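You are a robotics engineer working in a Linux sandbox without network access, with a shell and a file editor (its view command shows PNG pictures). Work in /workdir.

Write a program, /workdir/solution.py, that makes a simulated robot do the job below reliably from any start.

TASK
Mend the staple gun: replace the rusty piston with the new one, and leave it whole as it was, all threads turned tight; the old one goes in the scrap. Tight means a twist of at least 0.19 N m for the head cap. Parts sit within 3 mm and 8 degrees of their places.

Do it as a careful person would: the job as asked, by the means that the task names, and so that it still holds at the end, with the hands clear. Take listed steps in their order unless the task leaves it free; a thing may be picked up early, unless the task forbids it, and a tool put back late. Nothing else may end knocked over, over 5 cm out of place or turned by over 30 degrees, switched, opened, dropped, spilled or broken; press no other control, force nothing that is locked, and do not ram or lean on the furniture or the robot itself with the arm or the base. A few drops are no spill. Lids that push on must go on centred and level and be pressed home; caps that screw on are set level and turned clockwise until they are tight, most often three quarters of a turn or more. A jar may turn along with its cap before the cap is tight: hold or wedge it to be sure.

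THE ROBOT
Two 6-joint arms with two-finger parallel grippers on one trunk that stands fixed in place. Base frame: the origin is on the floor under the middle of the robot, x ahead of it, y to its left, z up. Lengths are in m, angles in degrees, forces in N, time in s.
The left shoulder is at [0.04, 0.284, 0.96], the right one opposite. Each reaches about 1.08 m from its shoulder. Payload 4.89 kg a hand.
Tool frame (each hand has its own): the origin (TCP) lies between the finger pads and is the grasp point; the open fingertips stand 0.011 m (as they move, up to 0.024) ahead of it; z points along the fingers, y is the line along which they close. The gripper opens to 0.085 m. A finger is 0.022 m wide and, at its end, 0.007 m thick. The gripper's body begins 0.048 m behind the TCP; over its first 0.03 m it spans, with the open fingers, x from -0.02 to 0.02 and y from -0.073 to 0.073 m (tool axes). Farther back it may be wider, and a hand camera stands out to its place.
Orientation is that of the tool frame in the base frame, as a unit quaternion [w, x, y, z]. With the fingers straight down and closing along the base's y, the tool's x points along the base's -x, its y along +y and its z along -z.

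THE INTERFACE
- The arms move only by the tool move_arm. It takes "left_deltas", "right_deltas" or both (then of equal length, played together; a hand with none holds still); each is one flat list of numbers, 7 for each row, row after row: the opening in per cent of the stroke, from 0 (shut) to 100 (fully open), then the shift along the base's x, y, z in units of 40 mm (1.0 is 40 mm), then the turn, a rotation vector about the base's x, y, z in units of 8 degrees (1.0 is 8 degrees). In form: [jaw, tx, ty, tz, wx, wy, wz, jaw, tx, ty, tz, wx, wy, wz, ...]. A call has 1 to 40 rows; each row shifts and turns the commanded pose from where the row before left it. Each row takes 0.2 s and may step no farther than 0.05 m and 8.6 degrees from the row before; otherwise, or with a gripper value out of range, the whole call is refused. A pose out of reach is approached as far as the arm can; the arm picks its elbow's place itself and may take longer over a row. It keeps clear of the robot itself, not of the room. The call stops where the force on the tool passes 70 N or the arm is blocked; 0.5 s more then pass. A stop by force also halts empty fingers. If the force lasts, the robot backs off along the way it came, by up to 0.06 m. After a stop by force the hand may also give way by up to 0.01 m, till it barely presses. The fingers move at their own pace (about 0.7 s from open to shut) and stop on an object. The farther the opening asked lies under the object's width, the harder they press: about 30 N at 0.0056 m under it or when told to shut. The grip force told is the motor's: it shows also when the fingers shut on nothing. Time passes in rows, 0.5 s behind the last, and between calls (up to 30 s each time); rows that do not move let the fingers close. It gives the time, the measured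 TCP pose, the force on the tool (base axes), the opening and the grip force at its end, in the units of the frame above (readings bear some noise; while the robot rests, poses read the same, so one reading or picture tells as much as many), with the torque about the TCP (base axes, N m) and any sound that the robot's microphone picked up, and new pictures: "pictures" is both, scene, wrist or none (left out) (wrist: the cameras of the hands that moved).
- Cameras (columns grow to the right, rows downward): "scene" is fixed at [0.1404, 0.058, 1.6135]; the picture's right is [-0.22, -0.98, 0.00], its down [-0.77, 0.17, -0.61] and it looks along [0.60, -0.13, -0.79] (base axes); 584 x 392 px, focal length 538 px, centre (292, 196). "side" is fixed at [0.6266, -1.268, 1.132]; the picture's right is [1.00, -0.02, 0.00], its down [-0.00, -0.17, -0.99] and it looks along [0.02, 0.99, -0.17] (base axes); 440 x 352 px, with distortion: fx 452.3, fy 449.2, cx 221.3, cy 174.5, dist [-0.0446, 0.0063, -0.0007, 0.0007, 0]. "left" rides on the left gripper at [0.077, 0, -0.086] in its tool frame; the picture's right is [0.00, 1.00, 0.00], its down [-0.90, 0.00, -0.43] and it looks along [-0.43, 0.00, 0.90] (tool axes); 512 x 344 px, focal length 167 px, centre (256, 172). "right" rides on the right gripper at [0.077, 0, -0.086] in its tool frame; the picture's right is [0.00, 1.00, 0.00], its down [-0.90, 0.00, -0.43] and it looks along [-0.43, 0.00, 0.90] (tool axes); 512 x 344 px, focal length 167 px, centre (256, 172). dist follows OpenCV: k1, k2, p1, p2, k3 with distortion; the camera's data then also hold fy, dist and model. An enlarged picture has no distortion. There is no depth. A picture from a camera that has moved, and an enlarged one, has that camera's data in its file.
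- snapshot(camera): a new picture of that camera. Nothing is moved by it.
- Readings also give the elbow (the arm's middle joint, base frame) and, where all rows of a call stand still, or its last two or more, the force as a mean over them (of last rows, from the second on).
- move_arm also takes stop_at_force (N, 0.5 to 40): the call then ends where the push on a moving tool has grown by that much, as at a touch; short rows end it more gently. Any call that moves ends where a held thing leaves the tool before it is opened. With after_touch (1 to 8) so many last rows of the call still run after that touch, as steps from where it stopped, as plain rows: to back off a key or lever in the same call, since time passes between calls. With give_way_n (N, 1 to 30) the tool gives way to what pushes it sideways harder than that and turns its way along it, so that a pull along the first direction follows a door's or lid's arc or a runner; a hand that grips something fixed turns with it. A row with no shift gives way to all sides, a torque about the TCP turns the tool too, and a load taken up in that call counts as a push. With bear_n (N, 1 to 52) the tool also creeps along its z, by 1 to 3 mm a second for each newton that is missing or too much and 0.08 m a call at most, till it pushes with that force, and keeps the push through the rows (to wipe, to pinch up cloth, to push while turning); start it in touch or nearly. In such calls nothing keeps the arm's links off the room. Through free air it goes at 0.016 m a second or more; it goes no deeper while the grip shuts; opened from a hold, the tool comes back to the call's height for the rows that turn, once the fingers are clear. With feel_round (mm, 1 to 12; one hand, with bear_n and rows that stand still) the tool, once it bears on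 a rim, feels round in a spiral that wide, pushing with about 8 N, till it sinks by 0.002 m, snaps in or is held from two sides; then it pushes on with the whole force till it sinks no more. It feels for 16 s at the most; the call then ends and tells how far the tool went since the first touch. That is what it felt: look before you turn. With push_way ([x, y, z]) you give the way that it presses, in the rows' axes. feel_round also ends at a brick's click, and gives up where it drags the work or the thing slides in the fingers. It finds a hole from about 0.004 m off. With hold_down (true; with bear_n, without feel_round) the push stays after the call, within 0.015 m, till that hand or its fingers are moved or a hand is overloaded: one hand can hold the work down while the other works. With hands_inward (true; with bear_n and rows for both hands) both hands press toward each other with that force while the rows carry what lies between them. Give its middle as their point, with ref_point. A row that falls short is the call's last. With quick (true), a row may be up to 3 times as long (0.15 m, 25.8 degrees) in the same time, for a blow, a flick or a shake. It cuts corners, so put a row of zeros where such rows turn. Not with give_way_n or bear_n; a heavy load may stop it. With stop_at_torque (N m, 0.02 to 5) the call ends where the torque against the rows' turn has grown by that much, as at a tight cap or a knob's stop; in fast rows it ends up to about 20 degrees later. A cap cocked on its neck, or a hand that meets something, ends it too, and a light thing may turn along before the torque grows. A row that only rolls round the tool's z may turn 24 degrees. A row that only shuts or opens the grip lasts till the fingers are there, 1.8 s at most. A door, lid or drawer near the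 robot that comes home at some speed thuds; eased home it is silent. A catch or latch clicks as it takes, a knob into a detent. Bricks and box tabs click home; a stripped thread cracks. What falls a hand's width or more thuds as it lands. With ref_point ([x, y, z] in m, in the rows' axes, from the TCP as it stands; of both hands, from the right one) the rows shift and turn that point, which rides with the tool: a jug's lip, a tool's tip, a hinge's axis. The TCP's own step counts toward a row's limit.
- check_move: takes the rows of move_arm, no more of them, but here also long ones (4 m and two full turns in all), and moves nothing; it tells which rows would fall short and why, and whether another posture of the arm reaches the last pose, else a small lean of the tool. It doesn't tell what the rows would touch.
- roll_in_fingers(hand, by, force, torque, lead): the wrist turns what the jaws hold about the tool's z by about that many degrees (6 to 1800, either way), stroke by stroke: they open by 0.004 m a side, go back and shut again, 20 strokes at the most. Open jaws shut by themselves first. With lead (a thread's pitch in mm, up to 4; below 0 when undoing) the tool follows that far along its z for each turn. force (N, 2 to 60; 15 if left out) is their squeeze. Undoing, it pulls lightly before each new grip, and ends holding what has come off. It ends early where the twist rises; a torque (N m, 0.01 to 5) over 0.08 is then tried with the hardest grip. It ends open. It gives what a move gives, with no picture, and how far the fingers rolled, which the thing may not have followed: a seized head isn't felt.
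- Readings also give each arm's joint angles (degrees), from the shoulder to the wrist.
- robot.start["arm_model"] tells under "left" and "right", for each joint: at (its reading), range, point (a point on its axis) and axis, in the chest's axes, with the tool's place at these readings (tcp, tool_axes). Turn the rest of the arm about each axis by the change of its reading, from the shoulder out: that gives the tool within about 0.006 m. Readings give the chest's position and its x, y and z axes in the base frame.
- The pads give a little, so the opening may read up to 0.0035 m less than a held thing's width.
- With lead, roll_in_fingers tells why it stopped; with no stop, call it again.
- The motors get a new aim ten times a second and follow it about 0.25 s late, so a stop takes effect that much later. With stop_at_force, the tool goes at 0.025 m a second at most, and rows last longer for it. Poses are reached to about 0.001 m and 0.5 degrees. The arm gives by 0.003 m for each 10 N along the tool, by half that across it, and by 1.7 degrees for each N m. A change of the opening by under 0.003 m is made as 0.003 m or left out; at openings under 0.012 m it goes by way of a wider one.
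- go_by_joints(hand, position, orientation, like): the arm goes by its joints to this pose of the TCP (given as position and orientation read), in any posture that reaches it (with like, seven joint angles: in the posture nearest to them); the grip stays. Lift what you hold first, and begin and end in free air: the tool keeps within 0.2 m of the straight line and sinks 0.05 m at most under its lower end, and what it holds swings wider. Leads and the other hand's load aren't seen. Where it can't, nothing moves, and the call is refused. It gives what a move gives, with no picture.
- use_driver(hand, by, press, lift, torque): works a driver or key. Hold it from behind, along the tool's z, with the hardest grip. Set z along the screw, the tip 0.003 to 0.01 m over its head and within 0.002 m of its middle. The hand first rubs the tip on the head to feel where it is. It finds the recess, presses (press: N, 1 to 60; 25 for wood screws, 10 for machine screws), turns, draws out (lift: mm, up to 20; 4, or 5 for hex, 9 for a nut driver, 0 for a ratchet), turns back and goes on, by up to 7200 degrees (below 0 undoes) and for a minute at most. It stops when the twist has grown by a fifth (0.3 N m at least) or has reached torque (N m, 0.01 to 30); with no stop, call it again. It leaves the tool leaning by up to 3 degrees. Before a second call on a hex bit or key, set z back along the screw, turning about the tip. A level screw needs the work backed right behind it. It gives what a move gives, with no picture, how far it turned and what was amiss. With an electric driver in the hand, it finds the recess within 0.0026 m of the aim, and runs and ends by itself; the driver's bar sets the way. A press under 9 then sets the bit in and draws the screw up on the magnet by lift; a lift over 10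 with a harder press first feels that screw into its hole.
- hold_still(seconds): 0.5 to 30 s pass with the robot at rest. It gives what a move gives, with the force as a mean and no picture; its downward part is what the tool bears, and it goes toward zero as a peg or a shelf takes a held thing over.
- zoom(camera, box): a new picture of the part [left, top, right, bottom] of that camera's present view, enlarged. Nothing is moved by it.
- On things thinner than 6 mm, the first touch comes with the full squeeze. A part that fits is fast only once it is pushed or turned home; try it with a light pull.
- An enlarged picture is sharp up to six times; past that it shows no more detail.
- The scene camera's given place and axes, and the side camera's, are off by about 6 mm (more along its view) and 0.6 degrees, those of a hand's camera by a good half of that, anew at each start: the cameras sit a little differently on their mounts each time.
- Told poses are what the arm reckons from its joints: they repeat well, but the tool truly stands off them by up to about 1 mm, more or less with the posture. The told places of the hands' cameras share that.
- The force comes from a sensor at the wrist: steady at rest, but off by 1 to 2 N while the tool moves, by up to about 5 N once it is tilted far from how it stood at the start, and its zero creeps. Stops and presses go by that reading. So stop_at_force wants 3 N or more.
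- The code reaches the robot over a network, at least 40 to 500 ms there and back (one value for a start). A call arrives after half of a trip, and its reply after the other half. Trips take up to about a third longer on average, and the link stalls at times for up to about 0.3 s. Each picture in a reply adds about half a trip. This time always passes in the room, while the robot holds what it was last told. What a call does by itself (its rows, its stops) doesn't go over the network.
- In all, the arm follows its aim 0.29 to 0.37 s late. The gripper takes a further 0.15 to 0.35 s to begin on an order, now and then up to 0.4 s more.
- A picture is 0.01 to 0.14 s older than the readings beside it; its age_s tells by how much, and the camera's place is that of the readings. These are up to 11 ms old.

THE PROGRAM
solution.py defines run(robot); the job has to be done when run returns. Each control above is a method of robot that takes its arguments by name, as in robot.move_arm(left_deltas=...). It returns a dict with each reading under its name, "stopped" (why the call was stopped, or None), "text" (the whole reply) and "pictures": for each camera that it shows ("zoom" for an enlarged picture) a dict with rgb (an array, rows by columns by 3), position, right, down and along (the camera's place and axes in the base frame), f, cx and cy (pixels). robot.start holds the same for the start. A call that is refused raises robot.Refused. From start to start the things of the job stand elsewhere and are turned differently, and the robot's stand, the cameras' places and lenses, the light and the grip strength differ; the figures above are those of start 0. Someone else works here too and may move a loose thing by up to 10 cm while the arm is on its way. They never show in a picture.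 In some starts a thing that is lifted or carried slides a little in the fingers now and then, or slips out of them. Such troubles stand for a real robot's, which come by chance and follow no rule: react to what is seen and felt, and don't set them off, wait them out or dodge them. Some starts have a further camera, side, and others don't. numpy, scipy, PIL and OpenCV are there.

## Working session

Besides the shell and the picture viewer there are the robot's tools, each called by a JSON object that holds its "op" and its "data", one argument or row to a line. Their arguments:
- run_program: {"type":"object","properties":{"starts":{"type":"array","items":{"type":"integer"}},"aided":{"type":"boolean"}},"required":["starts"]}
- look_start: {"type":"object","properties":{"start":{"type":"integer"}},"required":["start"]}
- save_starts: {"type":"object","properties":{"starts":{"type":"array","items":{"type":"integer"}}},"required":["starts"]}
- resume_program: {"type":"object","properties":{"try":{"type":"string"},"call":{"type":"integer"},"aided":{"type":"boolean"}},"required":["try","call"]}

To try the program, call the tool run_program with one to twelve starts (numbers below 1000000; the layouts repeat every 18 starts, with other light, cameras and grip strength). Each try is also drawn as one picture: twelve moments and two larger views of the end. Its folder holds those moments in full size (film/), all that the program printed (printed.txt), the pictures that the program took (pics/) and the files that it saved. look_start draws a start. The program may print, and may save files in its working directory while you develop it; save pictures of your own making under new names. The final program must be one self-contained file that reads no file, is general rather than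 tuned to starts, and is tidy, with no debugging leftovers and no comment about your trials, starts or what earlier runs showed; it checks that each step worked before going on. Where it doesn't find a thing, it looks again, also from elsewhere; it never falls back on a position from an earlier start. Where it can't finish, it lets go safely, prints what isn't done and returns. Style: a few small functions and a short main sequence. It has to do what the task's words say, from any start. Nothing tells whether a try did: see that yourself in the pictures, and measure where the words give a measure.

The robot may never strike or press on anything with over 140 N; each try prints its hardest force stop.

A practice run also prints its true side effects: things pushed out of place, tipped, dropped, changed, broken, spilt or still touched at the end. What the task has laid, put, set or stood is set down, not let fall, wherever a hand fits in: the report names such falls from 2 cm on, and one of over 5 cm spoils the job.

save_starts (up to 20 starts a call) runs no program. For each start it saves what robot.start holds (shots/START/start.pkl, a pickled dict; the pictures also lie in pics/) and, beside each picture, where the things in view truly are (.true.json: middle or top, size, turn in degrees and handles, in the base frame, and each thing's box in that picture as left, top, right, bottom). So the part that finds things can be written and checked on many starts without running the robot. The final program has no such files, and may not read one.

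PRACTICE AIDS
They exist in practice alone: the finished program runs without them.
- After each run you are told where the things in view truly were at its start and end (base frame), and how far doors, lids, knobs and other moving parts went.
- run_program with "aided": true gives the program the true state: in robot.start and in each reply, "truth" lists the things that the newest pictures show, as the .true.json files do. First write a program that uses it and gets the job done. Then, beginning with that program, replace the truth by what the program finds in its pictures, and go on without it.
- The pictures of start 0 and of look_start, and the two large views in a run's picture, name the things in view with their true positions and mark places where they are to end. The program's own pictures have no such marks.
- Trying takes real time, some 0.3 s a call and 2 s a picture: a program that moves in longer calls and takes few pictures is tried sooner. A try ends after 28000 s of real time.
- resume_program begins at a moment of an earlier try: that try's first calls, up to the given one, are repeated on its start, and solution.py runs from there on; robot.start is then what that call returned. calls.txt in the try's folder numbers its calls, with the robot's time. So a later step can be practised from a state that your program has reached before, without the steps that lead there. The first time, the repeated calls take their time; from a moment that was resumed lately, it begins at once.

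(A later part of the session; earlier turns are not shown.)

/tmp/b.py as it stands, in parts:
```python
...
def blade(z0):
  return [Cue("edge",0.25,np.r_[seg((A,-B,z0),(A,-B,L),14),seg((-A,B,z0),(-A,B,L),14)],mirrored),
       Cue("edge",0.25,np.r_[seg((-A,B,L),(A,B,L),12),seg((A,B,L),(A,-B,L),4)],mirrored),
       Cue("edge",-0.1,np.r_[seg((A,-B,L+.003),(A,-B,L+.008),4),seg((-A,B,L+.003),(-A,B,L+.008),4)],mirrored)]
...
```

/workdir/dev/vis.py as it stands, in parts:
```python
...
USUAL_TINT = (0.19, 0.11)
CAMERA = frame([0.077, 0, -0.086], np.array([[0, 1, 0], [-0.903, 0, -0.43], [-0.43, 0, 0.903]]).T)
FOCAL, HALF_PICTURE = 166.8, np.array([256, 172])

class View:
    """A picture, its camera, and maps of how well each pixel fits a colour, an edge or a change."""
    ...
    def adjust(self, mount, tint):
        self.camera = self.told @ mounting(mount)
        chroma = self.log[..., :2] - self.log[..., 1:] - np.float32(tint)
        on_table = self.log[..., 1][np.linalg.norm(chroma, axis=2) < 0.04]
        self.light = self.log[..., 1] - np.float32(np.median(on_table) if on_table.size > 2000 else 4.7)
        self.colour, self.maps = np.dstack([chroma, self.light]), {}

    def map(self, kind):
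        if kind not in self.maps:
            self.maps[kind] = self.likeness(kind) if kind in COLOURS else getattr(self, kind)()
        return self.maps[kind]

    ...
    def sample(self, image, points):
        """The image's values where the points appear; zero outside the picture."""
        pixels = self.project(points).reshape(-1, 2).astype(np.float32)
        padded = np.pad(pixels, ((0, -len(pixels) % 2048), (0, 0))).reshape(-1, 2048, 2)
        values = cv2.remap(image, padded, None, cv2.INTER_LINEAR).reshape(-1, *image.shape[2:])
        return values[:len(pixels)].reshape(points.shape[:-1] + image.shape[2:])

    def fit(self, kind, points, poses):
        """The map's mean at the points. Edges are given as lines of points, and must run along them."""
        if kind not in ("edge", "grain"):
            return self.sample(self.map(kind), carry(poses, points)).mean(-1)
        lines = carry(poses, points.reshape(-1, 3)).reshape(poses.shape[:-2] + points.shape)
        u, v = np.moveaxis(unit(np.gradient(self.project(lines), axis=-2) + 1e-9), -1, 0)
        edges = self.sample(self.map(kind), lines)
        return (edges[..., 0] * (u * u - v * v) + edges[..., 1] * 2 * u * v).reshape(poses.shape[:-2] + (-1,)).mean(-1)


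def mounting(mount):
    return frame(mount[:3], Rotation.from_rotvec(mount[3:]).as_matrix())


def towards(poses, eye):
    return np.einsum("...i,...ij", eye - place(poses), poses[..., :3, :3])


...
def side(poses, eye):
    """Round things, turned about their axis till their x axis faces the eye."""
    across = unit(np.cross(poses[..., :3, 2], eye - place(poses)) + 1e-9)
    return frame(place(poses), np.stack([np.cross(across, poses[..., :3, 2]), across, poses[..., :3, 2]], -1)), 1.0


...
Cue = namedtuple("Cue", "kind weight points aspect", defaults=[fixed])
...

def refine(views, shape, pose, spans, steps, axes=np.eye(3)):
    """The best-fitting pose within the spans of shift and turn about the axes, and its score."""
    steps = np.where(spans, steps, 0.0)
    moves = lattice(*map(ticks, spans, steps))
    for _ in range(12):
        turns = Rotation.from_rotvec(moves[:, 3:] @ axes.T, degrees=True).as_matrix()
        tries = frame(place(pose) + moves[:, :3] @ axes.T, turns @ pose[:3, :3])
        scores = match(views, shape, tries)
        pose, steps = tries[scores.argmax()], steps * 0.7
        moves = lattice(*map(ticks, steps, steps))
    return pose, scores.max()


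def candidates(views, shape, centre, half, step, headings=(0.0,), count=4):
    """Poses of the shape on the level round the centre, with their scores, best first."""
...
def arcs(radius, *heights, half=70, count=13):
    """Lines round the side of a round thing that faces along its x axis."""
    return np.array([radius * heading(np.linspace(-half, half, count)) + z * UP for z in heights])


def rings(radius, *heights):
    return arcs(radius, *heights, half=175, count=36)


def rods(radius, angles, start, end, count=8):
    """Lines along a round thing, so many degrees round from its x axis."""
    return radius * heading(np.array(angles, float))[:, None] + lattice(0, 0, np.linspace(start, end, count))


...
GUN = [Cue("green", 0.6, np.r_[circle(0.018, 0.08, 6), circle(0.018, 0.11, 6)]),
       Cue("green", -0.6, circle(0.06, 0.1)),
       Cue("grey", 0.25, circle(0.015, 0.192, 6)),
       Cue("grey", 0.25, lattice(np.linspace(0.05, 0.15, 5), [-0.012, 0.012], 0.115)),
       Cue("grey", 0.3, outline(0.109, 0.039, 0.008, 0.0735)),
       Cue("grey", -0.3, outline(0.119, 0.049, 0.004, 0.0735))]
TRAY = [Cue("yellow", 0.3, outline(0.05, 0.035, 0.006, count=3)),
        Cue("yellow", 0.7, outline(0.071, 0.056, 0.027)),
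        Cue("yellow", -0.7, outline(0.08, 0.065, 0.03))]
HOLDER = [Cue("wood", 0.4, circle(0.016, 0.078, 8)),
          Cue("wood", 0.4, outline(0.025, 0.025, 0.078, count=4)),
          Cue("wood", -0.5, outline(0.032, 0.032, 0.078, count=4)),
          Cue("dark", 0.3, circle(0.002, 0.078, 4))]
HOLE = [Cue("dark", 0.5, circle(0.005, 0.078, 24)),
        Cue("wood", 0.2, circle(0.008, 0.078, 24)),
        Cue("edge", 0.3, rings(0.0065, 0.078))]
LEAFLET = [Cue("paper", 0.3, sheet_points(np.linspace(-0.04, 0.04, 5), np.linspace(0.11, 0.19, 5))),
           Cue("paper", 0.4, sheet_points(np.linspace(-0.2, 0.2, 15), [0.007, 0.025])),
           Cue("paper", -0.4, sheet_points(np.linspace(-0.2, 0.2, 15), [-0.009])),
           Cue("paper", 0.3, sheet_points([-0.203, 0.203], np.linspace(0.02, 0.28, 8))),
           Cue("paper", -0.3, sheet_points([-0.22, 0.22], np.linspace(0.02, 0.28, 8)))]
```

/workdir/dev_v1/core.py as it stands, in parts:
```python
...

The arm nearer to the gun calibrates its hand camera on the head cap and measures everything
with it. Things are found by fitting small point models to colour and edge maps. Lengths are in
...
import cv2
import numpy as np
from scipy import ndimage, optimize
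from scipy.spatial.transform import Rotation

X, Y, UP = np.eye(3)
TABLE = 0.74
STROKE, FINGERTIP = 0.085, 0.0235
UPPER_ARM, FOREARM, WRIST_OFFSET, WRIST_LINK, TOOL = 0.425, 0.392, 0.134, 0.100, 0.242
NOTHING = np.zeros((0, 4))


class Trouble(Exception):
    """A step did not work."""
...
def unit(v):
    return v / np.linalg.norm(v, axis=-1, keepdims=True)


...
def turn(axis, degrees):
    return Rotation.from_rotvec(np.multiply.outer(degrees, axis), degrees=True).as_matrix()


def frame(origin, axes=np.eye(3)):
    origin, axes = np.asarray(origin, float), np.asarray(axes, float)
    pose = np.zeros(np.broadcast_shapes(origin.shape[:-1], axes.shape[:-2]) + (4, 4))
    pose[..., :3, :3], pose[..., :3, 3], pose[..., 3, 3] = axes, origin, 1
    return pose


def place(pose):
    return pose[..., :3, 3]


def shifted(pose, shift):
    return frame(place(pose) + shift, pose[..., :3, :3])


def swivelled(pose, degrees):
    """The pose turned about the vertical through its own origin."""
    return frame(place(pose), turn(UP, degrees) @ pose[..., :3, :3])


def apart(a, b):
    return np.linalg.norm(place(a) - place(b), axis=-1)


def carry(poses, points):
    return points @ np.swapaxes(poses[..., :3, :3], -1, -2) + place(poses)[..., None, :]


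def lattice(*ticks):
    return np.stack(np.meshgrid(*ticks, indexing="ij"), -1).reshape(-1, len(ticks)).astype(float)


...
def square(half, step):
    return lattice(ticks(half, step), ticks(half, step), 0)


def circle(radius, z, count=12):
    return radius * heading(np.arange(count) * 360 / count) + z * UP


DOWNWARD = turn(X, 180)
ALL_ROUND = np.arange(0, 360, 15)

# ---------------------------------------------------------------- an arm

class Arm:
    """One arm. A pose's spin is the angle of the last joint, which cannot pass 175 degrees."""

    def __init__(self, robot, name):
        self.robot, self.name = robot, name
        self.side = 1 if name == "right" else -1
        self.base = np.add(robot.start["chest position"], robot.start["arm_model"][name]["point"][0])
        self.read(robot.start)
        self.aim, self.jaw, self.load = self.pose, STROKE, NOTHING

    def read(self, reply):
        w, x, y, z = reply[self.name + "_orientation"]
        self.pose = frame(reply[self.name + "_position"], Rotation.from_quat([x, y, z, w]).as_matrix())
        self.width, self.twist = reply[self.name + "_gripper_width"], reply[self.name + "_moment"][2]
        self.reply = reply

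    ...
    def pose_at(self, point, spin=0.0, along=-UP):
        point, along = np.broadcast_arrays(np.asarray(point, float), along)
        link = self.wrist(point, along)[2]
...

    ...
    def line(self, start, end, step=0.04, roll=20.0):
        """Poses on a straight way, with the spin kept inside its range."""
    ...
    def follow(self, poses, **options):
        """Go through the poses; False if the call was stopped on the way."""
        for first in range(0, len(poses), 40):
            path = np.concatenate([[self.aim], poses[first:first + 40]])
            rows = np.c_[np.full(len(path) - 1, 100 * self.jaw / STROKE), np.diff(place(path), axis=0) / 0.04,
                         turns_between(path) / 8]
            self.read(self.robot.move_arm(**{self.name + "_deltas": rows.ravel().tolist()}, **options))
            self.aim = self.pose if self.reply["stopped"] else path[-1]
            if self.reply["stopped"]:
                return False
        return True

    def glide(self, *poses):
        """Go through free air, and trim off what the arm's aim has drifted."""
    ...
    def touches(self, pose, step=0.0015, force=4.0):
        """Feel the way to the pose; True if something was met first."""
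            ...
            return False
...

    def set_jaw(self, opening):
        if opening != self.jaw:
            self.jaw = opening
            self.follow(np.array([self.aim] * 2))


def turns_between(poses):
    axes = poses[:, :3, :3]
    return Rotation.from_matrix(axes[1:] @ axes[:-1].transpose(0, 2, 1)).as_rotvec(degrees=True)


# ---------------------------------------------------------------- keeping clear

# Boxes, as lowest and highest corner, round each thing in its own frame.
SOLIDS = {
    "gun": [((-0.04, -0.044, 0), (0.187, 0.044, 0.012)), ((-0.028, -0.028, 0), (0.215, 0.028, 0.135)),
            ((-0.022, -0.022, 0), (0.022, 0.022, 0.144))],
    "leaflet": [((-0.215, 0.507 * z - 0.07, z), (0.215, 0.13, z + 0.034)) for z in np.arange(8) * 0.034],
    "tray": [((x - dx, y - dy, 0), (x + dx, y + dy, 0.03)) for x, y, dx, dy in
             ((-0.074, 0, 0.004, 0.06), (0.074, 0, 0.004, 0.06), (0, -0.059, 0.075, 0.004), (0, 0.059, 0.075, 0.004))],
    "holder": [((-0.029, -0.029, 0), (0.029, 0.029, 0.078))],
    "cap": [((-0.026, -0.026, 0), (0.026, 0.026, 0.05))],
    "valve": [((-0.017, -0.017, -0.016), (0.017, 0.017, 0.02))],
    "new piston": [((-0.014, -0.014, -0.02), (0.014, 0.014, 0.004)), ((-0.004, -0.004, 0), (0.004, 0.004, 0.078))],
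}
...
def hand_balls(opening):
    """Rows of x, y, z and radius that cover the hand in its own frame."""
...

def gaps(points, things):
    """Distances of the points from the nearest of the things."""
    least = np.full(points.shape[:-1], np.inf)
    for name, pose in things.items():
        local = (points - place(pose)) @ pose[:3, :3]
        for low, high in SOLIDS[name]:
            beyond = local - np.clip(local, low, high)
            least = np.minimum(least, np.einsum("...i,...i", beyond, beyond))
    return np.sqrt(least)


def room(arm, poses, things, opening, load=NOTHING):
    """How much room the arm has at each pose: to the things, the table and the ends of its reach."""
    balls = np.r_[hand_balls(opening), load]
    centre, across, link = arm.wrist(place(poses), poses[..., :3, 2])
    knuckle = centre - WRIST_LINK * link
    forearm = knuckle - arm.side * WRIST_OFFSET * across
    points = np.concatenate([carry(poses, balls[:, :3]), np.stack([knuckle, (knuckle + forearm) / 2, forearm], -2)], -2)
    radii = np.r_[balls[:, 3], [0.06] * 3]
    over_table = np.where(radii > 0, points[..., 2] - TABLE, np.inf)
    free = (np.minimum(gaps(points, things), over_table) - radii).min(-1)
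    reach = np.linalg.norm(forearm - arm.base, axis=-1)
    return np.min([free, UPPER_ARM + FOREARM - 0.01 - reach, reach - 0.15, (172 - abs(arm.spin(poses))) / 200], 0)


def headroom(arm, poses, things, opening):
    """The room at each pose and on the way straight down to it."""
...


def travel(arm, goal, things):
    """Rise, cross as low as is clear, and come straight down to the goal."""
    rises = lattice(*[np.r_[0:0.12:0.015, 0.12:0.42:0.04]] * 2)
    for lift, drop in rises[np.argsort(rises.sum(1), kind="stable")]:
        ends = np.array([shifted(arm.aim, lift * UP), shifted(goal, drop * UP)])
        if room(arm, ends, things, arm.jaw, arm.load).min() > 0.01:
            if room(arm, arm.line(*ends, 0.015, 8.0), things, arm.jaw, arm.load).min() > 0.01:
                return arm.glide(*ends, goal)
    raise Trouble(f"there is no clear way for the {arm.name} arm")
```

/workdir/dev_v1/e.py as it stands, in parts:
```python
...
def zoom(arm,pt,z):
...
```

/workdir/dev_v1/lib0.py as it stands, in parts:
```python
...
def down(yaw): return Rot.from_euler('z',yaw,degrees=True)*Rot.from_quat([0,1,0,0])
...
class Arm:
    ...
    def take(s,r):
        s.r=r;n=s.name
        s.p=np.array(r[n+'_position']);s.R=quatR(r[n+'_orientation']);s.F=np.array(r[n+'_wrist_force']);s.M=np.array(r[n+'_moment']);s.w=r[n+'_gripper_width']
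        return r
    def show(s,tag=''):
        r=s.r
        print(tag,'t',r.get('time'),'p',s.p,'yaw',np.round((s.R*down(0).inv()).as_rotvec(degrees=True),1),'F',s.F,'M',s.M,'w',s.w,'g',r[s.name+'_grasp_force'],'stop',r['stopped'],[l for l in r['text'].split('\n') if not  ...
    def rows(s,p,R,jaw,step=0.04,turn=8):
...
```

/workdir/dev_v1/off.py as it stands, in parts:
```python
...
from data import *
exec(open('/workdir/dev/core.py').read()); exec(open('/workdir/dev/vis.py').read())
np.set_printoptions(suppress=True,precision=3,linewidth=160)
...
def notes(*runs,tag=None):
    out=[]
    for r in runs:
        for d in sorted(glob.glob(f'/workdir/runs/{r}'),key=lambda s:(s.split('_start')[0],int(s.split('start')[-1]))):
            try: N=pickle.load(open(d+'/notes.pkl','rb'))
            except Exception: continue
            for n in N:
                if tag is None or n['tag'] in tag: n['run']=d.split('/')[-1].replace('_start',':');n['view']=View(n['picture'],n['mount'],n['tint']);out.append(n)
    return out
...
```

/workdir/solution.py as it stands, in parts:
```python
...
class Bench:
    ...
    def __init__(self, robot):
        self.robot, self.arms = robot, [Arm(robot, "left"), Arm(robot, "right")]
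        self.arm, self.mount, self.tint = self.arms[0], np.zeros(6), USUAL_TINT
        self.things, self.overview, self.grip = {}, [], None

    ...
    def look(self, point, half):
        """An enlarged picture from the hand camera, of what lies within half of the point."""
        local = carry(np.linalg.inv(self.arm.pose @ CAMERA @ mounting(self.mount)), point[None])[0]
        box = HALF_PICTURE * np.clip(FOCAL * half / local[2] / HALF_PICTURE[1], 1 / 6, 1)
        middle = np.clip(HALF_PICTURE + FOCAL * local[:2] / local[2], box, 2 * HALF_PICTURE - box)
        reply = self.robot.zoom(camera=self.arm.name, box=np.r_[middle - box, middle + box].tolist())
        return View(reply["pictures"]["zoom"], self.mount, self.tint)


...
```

```bash
cd /workdir && python3 - <<'E'
s=open('dev/core.py').read()
s=s.replace('''NOTHING = np.zeros((0, 4))
''','''CAMERA_AXES = np.array([[0, 1, 0], [-0.903, 0, -0.43], [-0.43, 0, 0.903]]).T
''')
s=s.replace('''def apart(a, b):''','''def tilt(pose):
    """How far the pose's z axis is from pointing straight down."""
    return np.degrees(np.arccos(np.clip(-pose[..., 2, 2], -1, 1)))


def apart(a, b):''')
s=s.replace('''    return np.linalg.norm(place(a) - place(b), axis=-1)
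''','''    return np.linalg.norm(place(a) - place(b), axis=-1)
''')
s=s.replace('''        self.aim, self.jaw, self.load = self.pose, STROKE, NOTHING
''','''        self.aim, self.jaw, self.held = self.pose, STROKE, None
        self.mount, self.tint = np.zeros(6), USUAL_TINT
''')
s=s.replace('''            self.aim = self.pose if self.reply["stopped"] else path[-1]
''','''            self.aim = self.pose if self.reply["stopped"] else path[-1]
            if self.held and self.width < max(0.6 * self.held.width, self.held.width - 0.005):
                name, self.held = self.held.name, None
                raise Trouble(f"the {name} slipped out of the fingers")
''')
s=s.replace('''            self.follow(np.array([self.aim] * 2))

''','''            self.follow(np.array([self.aim] * 2))

    def camera(self, pose):
        return pose @ frame([0.077, 0, -0.086], CAMERA_AXES) @ mounting(self.mount)

    def look(self, point, half):
        """An enlarged picture from the hand camera, of what lies within half of the point."""
        local = carry(inv(self.camera(self.pose)), point[None])[0]
        box = HALF_PICTURE * np.clip(FOCAL * half / abs(local[2]) / HALF_PICTURE[1], 1 / 6, 1)
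        middle = np.clip(HALF_PICTURE + FOCAL * local[:2] / local[2], box, 2 * HALF_PICTURE - box)
        reply = self.robot.zoom(camera=self.name, box=np.r_[middle - box, middle + box].tolist())
        return View(reply["pictures"]["zoom"], self.mount, self.tint)

''')
s=s.replace('''# ---------------------------------------------------------------- an arm

''','''# ---------------------------------------------------------------- an arm

# What a hand holds: the grip is the tool's pose in the part's frame, the width that of the jaws.
Held = namedtuple("Held", "name grip width")


''')
s=s.replace("import numpy as np\n","import numpy as np\nfrom numpy.linalg import inv\n")
s=s.replace("(0.187, 0.044, 0.012)","(0.187, 0.044, 0.005)")
s=s.replace('''    "cap": [((-0.026, -0.026, 0), (0.026, 0.026, 0.05))],
    "valve": [((-0.017, -0.017, -0.016), (0.017, 0.017, 0.02))],
''','''    "cap": [((-0.026, -0.026, -0.025), (0.026, 0.026, 0.025))],
    "valve": [((-0.017, -0.017, -0.026), (0.017, 0.017, 0.01))],
    "spring": [((-0.008, -0.008, -0.008), (0.008, 0.008, 0.008))],
''')
s=s.replace('''def gaps(points, things):''','''def load_balls(held):
    points = [lattice(*np.linspace(low, high, 3).T) for low, high in SOLIDS[held.name]]
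    points = carry(inv(held.grip), np.concatenate(points))
    return np.c_[points, np.full(len(points), 0.001)]


def gaps(points, things):''')
s=s.replace('''def room(arm, poses, things, opening, load=NOTHING):''','''def room(arm, poses, things, opening, held=None):''')
s=s.replace('''    balls = np.r_[hand_balls(opening), load]''','''    balls = np.r_[hand_balls(opening), load_balls(held)] if held else hand_balls(opening)''')
s=s.replace("arm.jaw, arm.load","arm.jaw, arm.held")
open('dev/core.py','w').write(s)

s=open('dev/vis.py').read()
s=s.replace('''CAMERA = frame([0.077, 0, -0.086], np.array([[0, 1, 0], [-0.903, 0, -0.43], [-0.43, 0, 0.903]]).T)
''','')
s=s.replace('''def refine(views, shape, pose, spans, steps, axes=np.eye(3)):
    """The best-fitting pose within the spans of shift and turn about the axes, and its score."""
    steps = np.where(spans, steps, 0.0)
    moves = lattice(*map(ticks, spans, steps))
    for _ in range(12):
        turns = Rotation.from_rotvec(moves[:, 3:] @ axes.T, degrees=True).as_matrix()
        tries = frame(place(pose) + moves[:, :3] @ axes.T, turns @ pose[:3, :3])
''','''def refine(views, shape, pose, spans, steps, pivot=None):
    """The best-fitting pose within the spans of shift and turn in the pivot's frame, and its score."""
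    pivot, steps = frame(place(pose)) if pivot is None else pivot, np.where(spans, steps, 0.0)
    moves = lattice(*map(ticks, spans, steps))
    for _ in range(12):
        turns = Rotation.from_rotvec(moves[:, 3:], degrees=True).as_matrix()
        tries = pivot @ frame(moves[:, :3], turns) @ (inv(pivot) @ pose)
''')
s=s.replace('''            return self.sample(self.map(kind), carry(poses, points)).mean(-1)
        lines = carry(poses, points.reshape(-1, 3)).reshape(poses.shape[:-2] + points.shape)
''','''            return self.sample(self.map(kind), placed).mean(-1)
        lines = placed.reshape(poses.shape[:-2] + points.shape)
''')
s=s.replace('''        if kind not in ("edge", "grain"):''','''        placed = carry(poses, points.reshape(-1, 3))
        if kind not in ("edge", "grain"):''')
open('dev/vis.py','w').write(s)
E
cat > dev/shapes.py <<'E'

# A part's z axis points down when it is in the gun. Its origin lies in its middle, but a
# piston's in its disc, with x across the width of its blade.
CAP = [Cue("grey", 0.1, circle(0.015, 0.0, 6)),
       Cue("edge", 0.55, rings(0.020, -0.025), head),
       Cue("edge", 0.35, rings(0.02454, -0.0229), head),
       Cue("edge", 0.9, np.r_[rings(0.0205, 0.025), rings(0.026, 0.025)], foot),
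       Cue("edge", 0.3, rods(0.0257, [-84, 84], -0.019, 0.021), flank),
       Cue("edge", 0.4, np.r_[arcs(0.0245, -0.0229), arcs(0.026, 0.025)], flank),
       Cue("grain", 0.4, rods(0.025, range(-50, 51, 9), -0.019, -0.012, 2), flank),
       Cue("grain", -0.2, rods(0.025, range(-50, 51, 9), 0.013, 0.021, 2), flank)]
VALVE = [Cue("red", 0.3, arcs(0.016, -0.007, 0.0, 0.006, half=55, count=5), side),
         Cue("edge", 0.3, arcs(0.0169, 0.01), head),
         Cue("edge", 0.3, arcs(0.017, -0.009, half=145, count=31), head),
         Cue("edge", 0.1, arcs(0.016, -0.01), head),
         Cue("edge", 0.3, arcs(0.017, -0.009), foot),
         Cue("edge", 0.4, rings(0.0169, 0.01), foot),
         Cue("edge", 0.3, arcs(0.0168, -0.0095, 0.01), flank),
         Cue("edge", 0.25, rods(0.017, [-86, 86], -0.007, 0.007), flank),
         Cue("red", 0.15, lattice(0.002, [-0.0015, 0.0015], [-0.013, -0.015]), flank)]
COILS = arcs(0.0075, *np.linspace(-0.007, 0.007, 15), half=55, count=5)
SPRING = [Cue("metal", 0.3, COILS, side),
          Cue("grain", 0.5, COILS, side),
          Cue("metal", 0.3, rings(0.0072, -0.008), head),
          Cue("metal", 0.3, rings(0.0072, 0.008), foot),
          Cue("grain", 0.3, arcs(0.0075, -0.006, -0.003, 0, 0.003, 0.006, half=80, count=9), flank),
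          Cue("metal", -0.4, rods(0.0105, [-90, 90], -0.008, 0.008), side),
          Cue("metal", -0.3, arcs(0.005, -0.0105, 0.0105), flank)]
NEW_LYING = [Cue("blue", 0.45, arcs(0.0135, -0.0006, 0.0006), side),
             Cue("ridge", 0.15, lattice(0.003, 0, np.linspace(0.012, 0.074, 16))),
             Cue("edge", 0.3, rods(0.00115, [-90, 90], 0.012, 0.074, 12) + 0.003 * X),
             Cue("metal", 0.1, arcs(0.007, -0.01, -0.016, count=3), side)]
RUSTY_LYING = [Cue("rust", 0.3, arcs(0.0125, -0.003, 0.003, count=7), side),
               Cue("rust", 0.2, arcs(0.006, -0.008, -0.013, -0.018, count=5), side),
               Cue("rust", 0.3, lattice(0, 0, np.linspace(0.012, 0.074, 16))),
               Cue("edge", 0.2, arcs(0.0137, -0.0012, 0.0012), side),
               Cue("rust", -0.3, rods(0.007, [-90, 90], 0.02, 0.074), side)]
STEM = [Cue("edge", 0.3, rings(0.0056, -0.02), head),
        Cue("edge", 0.2, rings(0.007, -0.0186), head),
        Cue("edge", 0.5, arcs(0.0131, 0.004), flank),
        Cue("edge", 0.3, arcs(0.0131, -0.004), side)]
NEW_UPRIGHT = [Cue("blue", 0.3, arcs(0.0137, 0.0), side), *STEM]
RUSTY_UPRIGHT = [Cue("rust", 0.3, arcs(0.007, -0.018, -0.012), side), *STEM]
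TIP = [Cue("edge", 0.25, np.linspace([-0.003, 0.00115, 0.078], [0.003, 0.00115, 0.078], 15)[None], corner)]
BLADE = [Cue("edge", 0.4, rods(0.00416, [-16, 164], 0.045, 0.077, 14), corner),
         Cue("edge", 0.1, np.linspace([0.004, -0.0008, 0.078], [0.004, 0.0008, 0.078], 3)[None], corner),
         Cue("edge", -0.2, rods(0.00416, [-16, 164], 0.081, 0.086, 4), corner), *TIP]


def glimpse(colour, radius):
    """A small thing in a wide picture: a patch of its colour that was not there before."""
    patch = np.r_[circle(0, 0, 1), circle(radius, 0, 6)]
    return [Cue("change", 0.7, patch), Cue(colour, 0.5, patch), Cue("change", -0.4, circle(2 * radius + 0.012, 0))]
E
cat > dev/job.py <<'E'


# ---------------------------------------------------------------- the parts

# seat: height over the table in the whole gun; reach: how far along the part the fingertips may go;
# entry: from how far over its seat it is felt in; rests: heights and tilts in which it lies still.
Part = namedtuple("Part", "radius seat reach entry opening squeeze rests")
PISTON = Part(0.014, 0.144, -0.0075, 0.085, 0.03, 0.0, [(0.0139, 83)])
PARTS = {
    "cap": Part(0.026, 0.167, 0.0145, 0.03, 0.07, 0.034, [(0.025, 0), (0.026, 90), (0.025, 180)]),
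    "valve": Part(0.017, 0.160, 0.008, 0.02, 0.051, 0.026, [(0.01, 0), (0.017, 90), (0.0164, 154)]),
    "spring": Part(0.008, 0.178, 0.0068, 0.012, 0.03, 0.008, [(0.008, 0), (0.008, 90)]),
    "rusty piston": PISTON,
    "new piston": PISTON,
}
Looks = namedtuple("Looks", "upright lying from_afar size")
LOOKS = {
    "cap": Looks(CAP, CAP, glimpse("grey", 0.018), 0.035),
    "valve": Looks(VALVE, VALVE, glimpse("red", 0.01), 0.025),
    "spring": Looks(SPRING, SPRING, glimpse("metal", 0.003), 0.02),
    "rusty piston": Looks(RUSTY_UPRIGHT, RUSTY_LYING, glimpse("rust", 0.006), 0.08),
    "new piston": Looks(NEW_UPRIGHT, NEW_LYING, glimpse("blue", 0.006), 0.08),
}
FIXTURES = {"leaflet": (LEAFLET, 0.02), "tray": (TRAY, 0.01), "holder": (HOLDER, 0.005)}
LEAST_SCORE, LEAST_ROOM, PITCH, CAP_UNSCREWED = 0.5, 0.003, 0.0015, 0.008


def resting(height, degrees):
    """A part that lies so high and so tilted, with its x axis on top."""
    return frame(height * UP, turn(Y, 180 - degrees) @ turn(UP, 180))


def shape_of(name, pose):
    return LOOKS[name].upright if tilt(pose) < 45 else LOOKS[name].lying


def grip_on(name, lean=0.0):
    """The tool's pose in the part's frame: leaning from its axis, and as deep as the table allows."""
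    part, axes = PARTS[name], turn(Y, -lean)
    sine, cosine = axes[2, 0], axes[2, 2]
    across = max(-0.008 * sine, 0.011 * abs(cosine) + 0.001 - part.radius) if lean % 180 else 0.0
    along = (part.reach - 0.011 * sine) * np.sign(cosine)
    return frame([across, 0, along] - FINGERTIP * axes[:, 2], axes)


def grips_on(name):
    grips = [grip_on(name, lean) for lean in (0, *range(24, 160, 7), 180)]
    if "piston" in name:
        grips = grips[:10] + [shifted(grip_on(name, lean), z * UP) for lean in (68, 83) for z in (0.04, 0.06)]
    return grips + [grip @ frame([0, 0, 0], turn(UP, 180)) for grip in grips]


# ---------------------------------------------------------------- the bench

class Bench:
    """The arms, and what is known of the things on the table."""

    def __init__(self, robot):
        self.robot, self.arms = robot, [Arm(robot, "left"), Arm(robot, "right")]
        self.things, self.centre, self.first_views, self.views = {}, None, None, None
        self.scrapped = False

    @property
    def arm(self):
        """The arm that does the measuring and fitting."""
        return self.arms[0]

    def pose(self, name):
        if name not in self.things:
            raise Trouble(f"the {name} is not to be seen")
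        return self.things[name]

    def without(self, name):
        return {other: pose for other, pose in self.things.items() if other != name}

    def seat(self, name):
        """Where the part sits in the whole gun."""
        return swivelled(self.things["gun"] @ frame(PARTS[name].seat * UP, DOWNWARD), 90)

    def holder_seat(self):
        return self.pose("holder") @ frame(0.082 * UP, DOWNWARD)

    def is_at(self, name, pose, tolerance=0.004):
        return name in self.things and apart(self.things[name], pose) < tolerance

    def in_gun(self, name):
        return self.is_at(name, self.seat(name), 0.02)

    def floor(self, point):
        """The point under this one on the table, the tray's floor or the gun's plate."""
        for name, middle, half, height in (("tray", 0, [0.072, 0.057], 0.004), ("gun", 0.0735, [0.1135, 0.044], 0.008)):
            if name in self.things and (abs(towards(self.things[name], point) - middle * X)[:2] < half).all():
                return np.r_[point[:2], place(self.things["gun"])[2] + height]
        return np.r_[point[:2], place(self.things["gun"])[2]]


def best_of(arm, poses, rooms, costs=0.0):
    """The merit and the index of the pose with enough room and the least cost."""
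    costs = costs + 2e-5 * abs(arm.spin(poses) - arm.spin(arm.aim))
    merits = np.where(rooms < LEAST_ROOM, -np.inf, np.minimum(rooms, 0.03) - costs)
    return merits.max(), merits.argmax()


def park(bench, arm):
    home = arm.pose_at(arm.base + [0.32, -0.14 * arm.side, 0.24])
    if apart(arm.pose, home) > 0.01:
        travel(arm, home, bench.things)


def make_way_for(bench, arm):
    park(bench, bench.arms[arm is bench.arm])


# ---------------------------------------------------------------- getting ready

def find_gun(bench):
    """Find the gun roughly, and give the work to the nearer arm."""
    pictures = bench.robot.start["pictures"]
    for sideways in (0.0, 0.2, -0.1):
        if sideways:
            for arm in bench.arms:
                arm.glide(arm.pose_at(arm.base + [0.45, -sideways * arm.side, 0.24]))
            pictures = {name: bench.robot.snapshot(camera=name)["pictures"][name] for name in ("scene", "left", "right")}
        views = [View(pictures[name]) for name in ("scene", "left", "right")]
        gun, score = candidates(views, GUN, frame([0.65, 0, TABLE]), 0.7, 0.008, ALL_ROUND)[0]
        if score > 0.65:
            bench.things["gun"], bench.centre = gun, place(gun)
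            bench.arms.sort(key=lambda arm: np.linalg.norm(arm.base - place(gun)))
            return
    raise Trouble("the staple gun is not to be seen")


def overview(bench, centre):
    """Wide and enlarged pictures of the table round the centre, from three places high above it."""
    arm, wide, near = bench.arm, [], []
    make_way_for(bench, arm)
    outward = unit((centre - arm.base) * [1, 1, 0])
    middle = arm.base + np.clip((centre - arm.base) @ outward - 0.05, 0.35, 0.7) * outward
    for sideways in (-0.14, 0.0, 0.14):
        travel(arm, arm.pose_at(np.r_[middle[:2], TABLE + 0.43] + sideways * np.cross(UP, outward)), bench.things)
        wide.append(arm.look(centre, 1.0))
        near.append(arm.look(centre, 0.24))
    return wide, near


def height_by_touch(bench, point):
    """The height of a top face near the point, felt with the shut fingers."""
    arm = bench.arm
    above = frame(point + (FINGERTIP + 0.02) * UP, arm.aim[:3, :3])
    travel(arm, above, bench.things)
    arm.set_jaw(0.0)
    arm.glide(shifted(above, -0.01 * UP))
    met = arm.touches(shifted(above, -0.027 * UP), step=0.0006)
    height = place(arm.pose)[2] - FINGERTIP
    arm.glide(above)
    arm.set_jaw(STROKE)
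    if not met:
        raise Trouble("the fingers did not meet the head cap")
    return height


def calibrate(bench):
    """Find the camera's true mounting and the gun's axis from views of the cap and a touch on it."""
    arm, cap, cameras, seen = bench.arm, bench.seat("cap"), [], []
    across = np.cross(UP, unit((place(cap) - arm.base) * [1, 1, 0]))
    for sideways, height, spin in ((0.05, 0.115, 0), (-0.05, 0.115, 0), (0, 0.07, 0), (0, 0.07, -120), (0, 0.07, 120)):
        arm.glide(arm.pose_at(place(cap) + sideways * across + height * UP, spin))
        view = arm.look(place(cap) + 0.025 * UP, 0.04)
        found, score = refine([view], CAP[1:3], cap, [0.016, 0.016, 0.008, 0, 0, 0], [0.001, 0.001, 0.004, 0, 0, 0])
        if score > LEAST_SCORE:
            cameras.append(view.told)
            seen.append(inv(view.camera) @ shifted(found, 0.025 * UP))
    if len(seen) < 4:
        raise Trouble("the head cap is not to be seen")
    centre = place(np.array(cameras) @ seen).mean(0)
    top = height_by_touch(bench, np.r_[centre[:2], place(cap)[2] + 0.025])

    def misses(x):
        errors = place(np.array(cameras) @ mounting(x[:6]) @ seen) - np.r_[x[6:], top]
        return np.r_[errors.ravel() / 0.00015, x[:3] / 0.004, x[3:6] / 0.007]

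    fit = optimize.least_squares(misses, np.r_[np.zeros(6), centre[:2]], x_scale=0.001).x
    arm.mount = fit[:6]
    bench.things["gun"] = frame(np.r_[fit[6:], top - 0.025 - PARTS["cap"].seat], bench.things["gun"][:3, :3])


def table_tint(views, centre):
    colours = np.concatenate([view.sample(view.log, centre + square(0.18, 0.01)) for view in views])
    tints = colours[:, :2] - colours[:, 1:]
    return np.median(tints[np.argsort(tints[:, 0])][int(0.55 * len(tints)):int(0.85 * len(tints))], 0)


def get_ready(bench):
    """Learn the table's colour, the camera's mounting and the gun's pose; gives the first pictures."""
    find_gun(bench)
    arm, things = bench.arm, bench.things
    wide, near = overview(bench, bench.centre)
    arm.tint = table_tint(wide, bench.centre)
    for view in wide:
        view.adjust(arm.mount, arm.tint)
    things["gun"] = candidates(wide, GUN, things["gun"], 0.05, 0.005, ALL_ROUND)[0][0]
    calibrate(bench)
    for view in wide + near:
        view.adjust(arm.mount, arm.tint)
    things["gun"] = refine(wide, GUN, things["gun"], [0, 0, 0, 0, 0, 6], [0, 0, 0, 0, 0, 1])[0]
    things.update({name: bench.seat(name) for name in ("cap", "valve", "rusty piston")})
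    bench.first_views = wide
    return wide, near


# ---------------------------------------------------------------- finding things

def close_ups(bench, point, half):
    """Two pictures of the point, from above it to either side; none if it is out of reach."""
    arm = bench.arm
    poses = swivelled(frame(point + lattice(0, 0, np.arange(0.16, 0.37, 0.04)), DOWNWARD)[:, None], ALL_ROUND)
    pairs = np.array([poses.reshape(-1, 4, 4) @ frame([-0.077, sideways, 0]) for sideways in (-0.06, 0.06)])
    rooms = room(arm, pairs, bench.things, arm.jaw, arm.held).min(0) - 0.01
    merit, index = best_of(arm, pairs[0], rooms, 0.1 * place(pairs[0])[:, 2])
    views = []
    for pose in pairs[:, index] if merit > -np.inf else ():
        travel(arm, pose, bench.things)
        views.append(arm.look(point, half))
    return views


def fits_on_floor(bench, name, views, point):
    """The best fit of the part near the point, for each way that it can rest."""
    for height, degrees in PARTS[name].rests:
        guess = shifted(resting(height, degrees), bench.floor(point))
        shape, headings, swing = shape_of(name, guess), np.arange(0, 360, 5), 4
        if degrees % 180 == 0:
            headings, swing = [0.0], 0
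        pose = candidates(views[:1], shape, guess, max(0.02, 0.7 * LOOKS[name].size), 0.0016, headings, 1)[0][0]
        pose = frame(bench.floor(place(pose)) + height * UP, pose[:3, :3])
        yield refine(views, shape, pose, [0.003, 0.003, 0, 0, 0, swing], [0.001, 0.001, 0, 0, 0, 2])


def find_near(bench, name, guess):
    """Look for the part at a seat or on the floor near the guess; True if it is there."""
    views = close_ups(bench, place(guess), 0.035 + LOOKS[name].size)
    if not views:
        return False
    if place(guess)[2] > TABLE + 0.06 or name == "spring" and place(guess)[2] > TABLE + 0.024:
        fits = [refine(views, LOOKS[name].upright, guess, [0.003, 0.003, 0.015, 0, 0, 0], [0.001] * 6)]
    else:
        fits = fits_on_floor(bench, name, views, place(guess))
    pose, score = max(fits, key=lambda fit: fit[1])
    if score > LEAST_SCORE:
        bench.things[name] = pose
    return score > LEAST_SCORE


def usual_places(bench, name, last):
    """Where the part is if it was left alone or has fallen straight back."""
    poses = [last[name]] if name in last else []
    if name == "spring":
        if "valve" in bench.things and tilt(bench.things["valve"]) < 10:
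            poses.append(shifted(bench.things["valve"], 0.018 * UP))
    elif name != "new piston" or bench.scrapped:
        poses.append(bench.seat(name))
    if name == "new piston" and "holder" in bench.things:
        poses.append(bench.holder_seat())
    return [pose for i, pose in enumerate(poses) if all(apart(pose, other) > 0.01 for other in poses[:i])]


def suspects(bench, name, wide, near):
    """Places where the pictures show something like the part."""
    level = shifted(resting(*PARTS[name].rests[0]), place(bench.things["gun"]))
    found = candidates(near, NEW_LYING, level, 0.4, 0.002, np.arange(0, 360, 6), 3) if name == "new piston" else []
    found += candidates(wide, LOOKS[name].from_afar, level, 0.6, 0.003, count=8)
    others = {other: pose for other, pose in bench.things.items() if other != "gun"}
    return [pose for pose, score in found if score > 0.2 and gaps(place(pose), others) > 0][:5]


def open_to_view(bench, name):
    """Whether the part is still needed, and neither in a hand nor covered by another in the gun."""
    if any(arm.held and arm.held.name == name for arm in bench.arms) or name == "rusty piston" and bench.scrapped:
        return False
    if name == "spring":
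        return not (bench.in_gun("cap") and bench.in_gun("valve") or bench.arm.held and bench.arm.held.name == "valve")
    return not (bench.in_gun(name) and any(bench.in_gun(cover) for cover in ("cap", "valve") if cover != name != "cap"))


def take_stock(bench, pictures=None):
    """Find all things anew; for those that are missing, look again from elsewhere."""
    last, missing = dict(bench.things), [*FIXTURES, *PARTS]
    for along in (0.0, -0.25, 0.3):
        wide, near = pictures or overview(bench, bench.centre + along * bench.things["gun"][:3, 0])
        if not along:
            bench.views = wide
            for view, earlier in zip(wide, bench.first_views):
                view.earlier = earlier
        for name in list(missing):
            if name in FIXTURES:
                shape, step = FIXTURES[name]
                pose, score = candidates(wide, shape, bench.things["gun"], 0.6, step, ALL_ROUND)[0]
                if score > 0.4:
                    bench.things[name] = pose
                    missing.remove(name)
            elif not open_to_view(bench, name):
                missing.remove(name)
            else:
                bench.things.pop(name, None)
                guesses = ([] if along else usual_places(bench, name, last)) + suspects(bench, name, wide, near)
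                if any(find_near(bench, name, guess) for guess in guesses):
                    missing.remove(name)
        pictures = None
        if not missing:
            break
    if "valve" in bench.things and bench.is_at("spring", shifted(bench.things["valve"], 0.018 * UP)):
        del bench.things["spring"]


def confirm(arm, name, shape, pose, half, span=0.008):
    """The thing's pose as seen from where the hand stands, which must be near the given one."""
    swing = 6 if 45 < tilt(pose) < 170 else 0
    middle = place(pose) + 0.078 * UP if name == "holder" else place(pose)
    pose, score = refine([arm.look(middle, half)], shape, pose, [span, span, 0, 0, 0, swing], [span / 8] * 5 + [1.5])
    if score < 0.9 * LEAST_SCORE:
        raise Trouble(f"the {name} is not where it was expected")
    return pose


def confirm_part(arm, name, pose):
    return confirm(arm, name, shape_of(name, pose), pose, 0.06 if "piston" in name and tilt(pose) > 45 else 0.04)


def check_grip(arm):
    """Measure how the held part has slid and swung in the fingers, and how a blade is turned."""
    name, pose, from_above = arm.held.name, arm.pose @ inv(arm.held.grip), arm.held.grip[2, 2] > 0.95
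    along, across = pose[:3, 2], unit(np.cross(arm.pose[:3, 1], pose[:3, 2]))
    pivot = frame(place(pose) + (PARTS[name].reach - 0.006) * along, np.stack([across, np.cross(along, across), along], 1))
    if "piston" not in name:
        views = [arm.look(place(pose), 0.045)]
        pose, score = refine(views, LOOKS[name].upright, pose, [0, 0.001, 0.01, 0, 12, 0], [0, 0.0005, 0.001, 0, 3, 0], pivot)
    else:
        views, shape = [arm.look(place(pose) + 0.025 * along, 0.04 if from_above else 0.065)], NEW_UPRIGHT + BLADE
        pose = refine(views, shape, pose, [0, 0.001, 0.008, 2.5, 16, 0], [0, 0.0005, 0.001, 0.5, 1, 0], pivot)[0]
        rolled, score = refine(views, shape, pose, [0.0005, 0.0005, 0.002, 2.5, 2.5, 90], [0.0005] * 2 + [0.002, 0.5, 0.5, 10], pose)
        if from_above:
            pose = refine(views, TIP, rolled, [0, 0, 0.003, 0, 0, 16], [0, 0, 0.0003, 0, 0, 2], rolled)[0]
    if score < LEAST_SCORE:
        raise Trouble(f"the {name} is not to be seen in the fingers")
    arm.held = arm.held._replace(grip=inv(pose) @ arm.pose)


# ---------------------------------------------------------------- choosing grips and places

def bare_spots(bench, radius, count=30):
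    """Places on the table near the gun with nothing round them, and how little each is liked."""
    gun, step = bench.things["gun"], 0.005
    spots = place(gun) + square(0.45, step).reshape(181, 181, 3)
    bare = np.max([view.sample(view.map("table"), spots) for view in bench.views], 0) > 0.5
    clear = step * ndimage.distance_transform_edt(np.pad(ndimage.median_filter(bare, 2), 1))[1:-1, 1:-1]
    spots = spots[::4, ::4].reshape(-1, 3)
    free = np.minimum(clear[::4, ::4].ravel() + 0.01, gaps(spots, bench.things))
    costs = 0.1 * apart(frame(spots), gun) - 0.4 * np.minimum(free, radius + 0.06) + (free < radius + 0.01)
    best = np.argsort(costs)[:count]
    return spots[best], costs[best] - costs.min()


def places_for(bench, name):
    """Where the part may be put away, best first: a kind of place, its poses and their costs."""
    turns, middle = frame([0, 0, 0], turn(UP, ALL_ROUND)), frame(-0.029 * X * ("piston" in name))
    rests = [middle @ resting(*rest) for rest in PARTS[name].rests]
    if name == "new piston":
        yield "holder", bench.holder_seat() @ turns, 0.0
    if name == "rusty piston":
        floor = bench.pose("tray") @ frame(lattice([-0.012, 0, 0.012], 0, 0.004))
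        yield "tray", (floor[:, None] @ turns).reshape(-1, 4, 4) @ rests[0], 0.0
    spots, costs = bare_spots(bench, 0.05 if "piston" in name else 0.03)
    for rest in rests:
        poses = (frame(spots)[:, None] @ turns).reshape(-1, 4, 4) @ rest
        later = headroom(bench.arm, poses @ grip_on(name, tilt(rest) / 2), bench.without(name), PARTS[name].opening)
        yield "table", poses, np.repeat(costs, len(turns)) - np.minimum(later, 0.04)


def best_end(bench, arm, name, poses, grip, costs=0.0):
    """The merit of holding the part with this grip at the best of the poses, and that pose."""
    tools = poses @ grip
    usable = (tilt(tools) < 66) & (abs(tools[:, 2, 1]) < 0.2)
    if not usable.any():
        return -np.inf, None
    costs = (costs + 0.02 * (1 + tools[:, 2, 2]) + 0.004 * (tools[:, 2, 0] < 0) * (tilt(poses) > 45))[usable]
    merit, index = best_of(arm, tools[usable], headroom(arm, tools[usable], bench.without(name), PARTS[name].opening), costs)
    return merit, poses[usable][index]


def ways_to_take(bench, name):
    """Each arm and grip that can take the part, with its merit and the part's pose in that grip."""
    pose = bench.pose(name)
    if min(tilt(pose), 180 - tilt(pose)) < 10:
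        poses = swivelled(pose, ALL_ROUND)
    else:
        poses = side(pose, place(pose) + UP)[0][None]
    ways = [(*best_end(bench, arm, name, poses, grip, 0.03 * (arm is not bench.arm)), arm, grip)
            for arm in bench.arms for grip in grips_on(name)]
    return [way for way in ways if way[0] > -np.inf]


Plan = namedtuple("Plan", "merit arm source grip kind target is_final")


def plan(bench, name, ways):
    """The best place to which one of the ways of holding the part can bring it."""
    for rank, (kind, targets, costs) in enumerate(places_for(bench, name)):
        plans = []
        for merit, source, arm, grip in ways:
            if kind != "holder" or arm is bench.arm and grip[0, 0] > -0.3 or grip[2, 2] > 0.95:
                later, target = best_end(bench, arm, name, targets, grip, costs)
                plans += [Plan(merit + later, arm, source, grip, kind, target, rank == 0)] * bool(later > -np.inf)
        if plans:
            return max(plans, key=lambda entry: entry.merit)
    raise Trouble(f"there is no room to move the {name}")


# ---------------------------------------------------------------- taking and putting

def close_on(arm, name):
    arm.set_jaw(PARTS[name].squeeze)
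    if not PARTS[name].squeeze + 0.001 < arm.width < (0.014 if "piston" in name else 2 * PARTS[name].radius) + 0.003:
        raise Trouble(f"the fingers did not close on the {name}")


def take(bench, arm, name, source, grip):
    """Go over the part, make sure of its place, and close the fingers on it."""
    make_way_for(bench, arm)
    arm.set_jaw(PARTS[name].opening)
    travel(arm, shifted(source @ grip, 0.035 * UP), bench.things)
    if arm is bench.arm and unit(place(arm.camera(arm.pose)) - place(source))[2] > 0.6:
        source = confirm_part(arm, name, source)
        arm.glide(shifted(source @ grip, 0.03 * UP))
    tool = source @ grip
    if arm.touches(tool, step=0.004, force=6):
        if place(arm.pose)[2] > place(tool)[2] + 0.002:
            raise Trouble(f"the fingers met something beside the {name}")
        arm.glide(shifted(arm.aim, 0.001 * UP))
    close_on(arm, name)
    source = shifted(source, tool[:3, 1] * (tool[:3, 1] @ (place(arm.pose) - place(tool))))
    del bench.things[name]
    arm.held = Held(name, inv(source) @ arm.pose, arm.width)


def take_from_above(bench, name, spin=0.0):
    """Take an upright part from above; a piston with the flat of its blade towards the camera."""
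    arm, pose, grip = bench.arm, bench.pose(name), grip_on(name)
    if "piston" in name:
        poses, grip = swivelled(pose, np.array([0, 180])), grip @ frame([0, 0, 0], turn(UP, 90))
    else:
        poses = swivelled(pose, ALL_ROUND)
    merit, source = best_end(bench, arm, name, poses, grip, 1e-4 * abs(arm.spin(poses @ grip) - spin))
    if merit == -np.inf:
        raise Trouble(f"there is no room to take the {name} from above")
    take(bench, arm, name, source, grip)


def let_go(bench, arm, pose):
    name, arm.held = arm.held.name, None
    bench.things[name] = pose
    arm.set_jaw(PARTS[name].opening)
    arm.glide(shifted(arm.aim, 0.035 * UP))


def set_down(bench, arm, kind, target):
    name, tool = arm.held.name, target @ arm.held.grip
    travel(arm, shifted(tool, (0.045 if kind == "tray" else 0.018) * UP), bench.things)
    if kind == "tray":
        if apart(confirm(arm, "tray", TRAY, bench.pose("tray"), 0.14, 0.024), bench.pose("tray")) > 0.015:
            raise Trouble("the tray is not where it was expected")
    if not arm.touches(shifted(tool, -0.008 * UP), step=0.001):
        raise Trouble(f"the {name} met nothing to rest on")
    if kind == "tray" and place(arm.pose)[2] > place(tool)[2] + 0.018:
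        raise Trouble(f"the {name} met the tray's rim")
    let_go(bench, arm, shifted(target, (place(arm.pose) - place(tool)) * [1, 1, 0]))


def insert(bench, seat, in_holder=False):
    """Feel the held part down into the seat, a little to one side and another where it is blocked."""
    arm, name = bench.arm, bench.arm.held.name
    entry = PARTS[name].entry
    for offset in np.r_[circle(0, 0, 1), circle(0.0015, 0, 4)]:
        travel(arm, shifted(seat @ arm.held.grip, (entry + 0.012) * UP), bench.things)
        check_grip(arm)
        if in_holder:
            bench.things["holder"] = confirm(arm, "holder", HOLE, bench.pose("holder"), 0.04)
            seat = frame(place(bench.holder_seat()), seat[:3, :3])
        elif "piston" in name:
            if abs(arm.held.grip[1, 0]) < 0.6:
                raise Trouble("the blade stands askew in the fingers")
            seats = swivelled(seat, np.array([0, 180]))
            seat = seats[abs(arm.spin(seats @ arm.held.grip)).argmin()]
        tool = shifted(seat @ arm.held.grip, offset)
        arm.glide(shifted(tool, (entry + 0.006) * UP), shifted(tool, entry * UP))
        met = arm.touches(shifted(tool, -0.006 * UP), step=0.002)
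        if met and place(arm.pose)[2] < place(tool)[2] + 0.004:
            return let_go(bench, arm, seat)
        arm.glide(shifted(tool, entry * UP))
    raise Trouble(f"the {name} does not go in")


def deliver(bench, chosen):
    if chosen.kind == "holder":
        insert(bench, chosen.target, in_holder=True)
    else:
        set_down(bench, chosen.arm, chosen.kind, chosen.target)
    if chosen.kind == "tray":
        bench.scrapped = True


def put_held_away(bench, arm):
    deliver(bench, plan(bench, arm.held.name, [(0.0, None, arm, arm.held.grip)]))


def put_away(bench, name):
    """Bring the part to the best of its places, by way of the others where no one grip will do."""
    for _ in range(4):
        chosen = plan(bench, name, ways_to_take(bench, name))
        take(bench, chosen.arm, name, chosen.source, chosen.grip)
        deliver(bench, chosen)
        if chosen.is_final:
            return
    raise Trouble(f"the {name} cannot be brought to its place")


# ---------------------------------------------------------------- the cap's thread

def stroke(arm, point, spin, roll=20, **options):
    """Turn the tool to the spin about the upright line through the point, following the thread."""
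    rise = PITCH * (arm.spin(arm.aim) - spin) / 360 * UP
    return arm.follow(arm.line(arm.aim, arm.pose_at(point + rise, spin), roll=roll), **options)


def grip_cap_anew(arm, point, spin):
    arm.set_jaw(PARTS["cap"].opening)
    arm.glide(arm.pose_at(point, spin))
    close_on(arm, "cap")


def take_cap_off(bench):
    """Turn the cap back till it can be lifted, and set it aside."""
    arm = bench.arm
    take_from_above(bench, "cap", 150)
    held, arm.held, point = arm.held, None, np.r_[place(bench.seat("cap"))[:2], place(arm.pose)[2]]
    bench.things["cap"] = arm.pose @ inv(held.grip)
    for _ in range(8):
        if not stroke(arm, point, -150):
            raise Trouble("the cap does not turn")
        point = np.r_[point[:2], place(arm.aim)[2]]
        if not arm.touches(shifted(arm.aim, 0.005 * UP), step=0.0005, force=5):
            del bench.things["cap"]
            arm.held = held
            return put_held_away(bench, arm)
        grip_cap_anew(arm, point, 150)
    raise Trouble("the cap does not come off")


def tighten_cap(bench):
    """Screw the cap down till the twist is enough, and feel that it is as low as it was."""
    arm, seat = bench.arm, bench.seat("cap")
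    take_from_above(bench, "cap", -150)
    held, arm.held = arm.held, None
    bench.things["cap"] = arm.pose @ inv(held.grip)
    for _ in range(8):
        if not stroke(arm, np.r_[place(seat)[:2], place(arm.aim)[2]], 150, roll=15, bear_n=5, stop_at_torque=0.1):
            break
        arm.aim = shifted(arm.aim, (place(arm.pose) - place(arm.aim)) * UP)
        grip_cap_anew(arm, np.r_[place(seat)[:2], place(arm.pose)[2]], -150)
    for _ in range(20):
        if arm.twist > 0.27:
            break
        if arm.spin(arm.aim) > 165:
            grip_cap_anew(arm, place(arm.aim), 120)
        stroke(arm, place(arm.aim), arm.spin(arm.aim) + 3)
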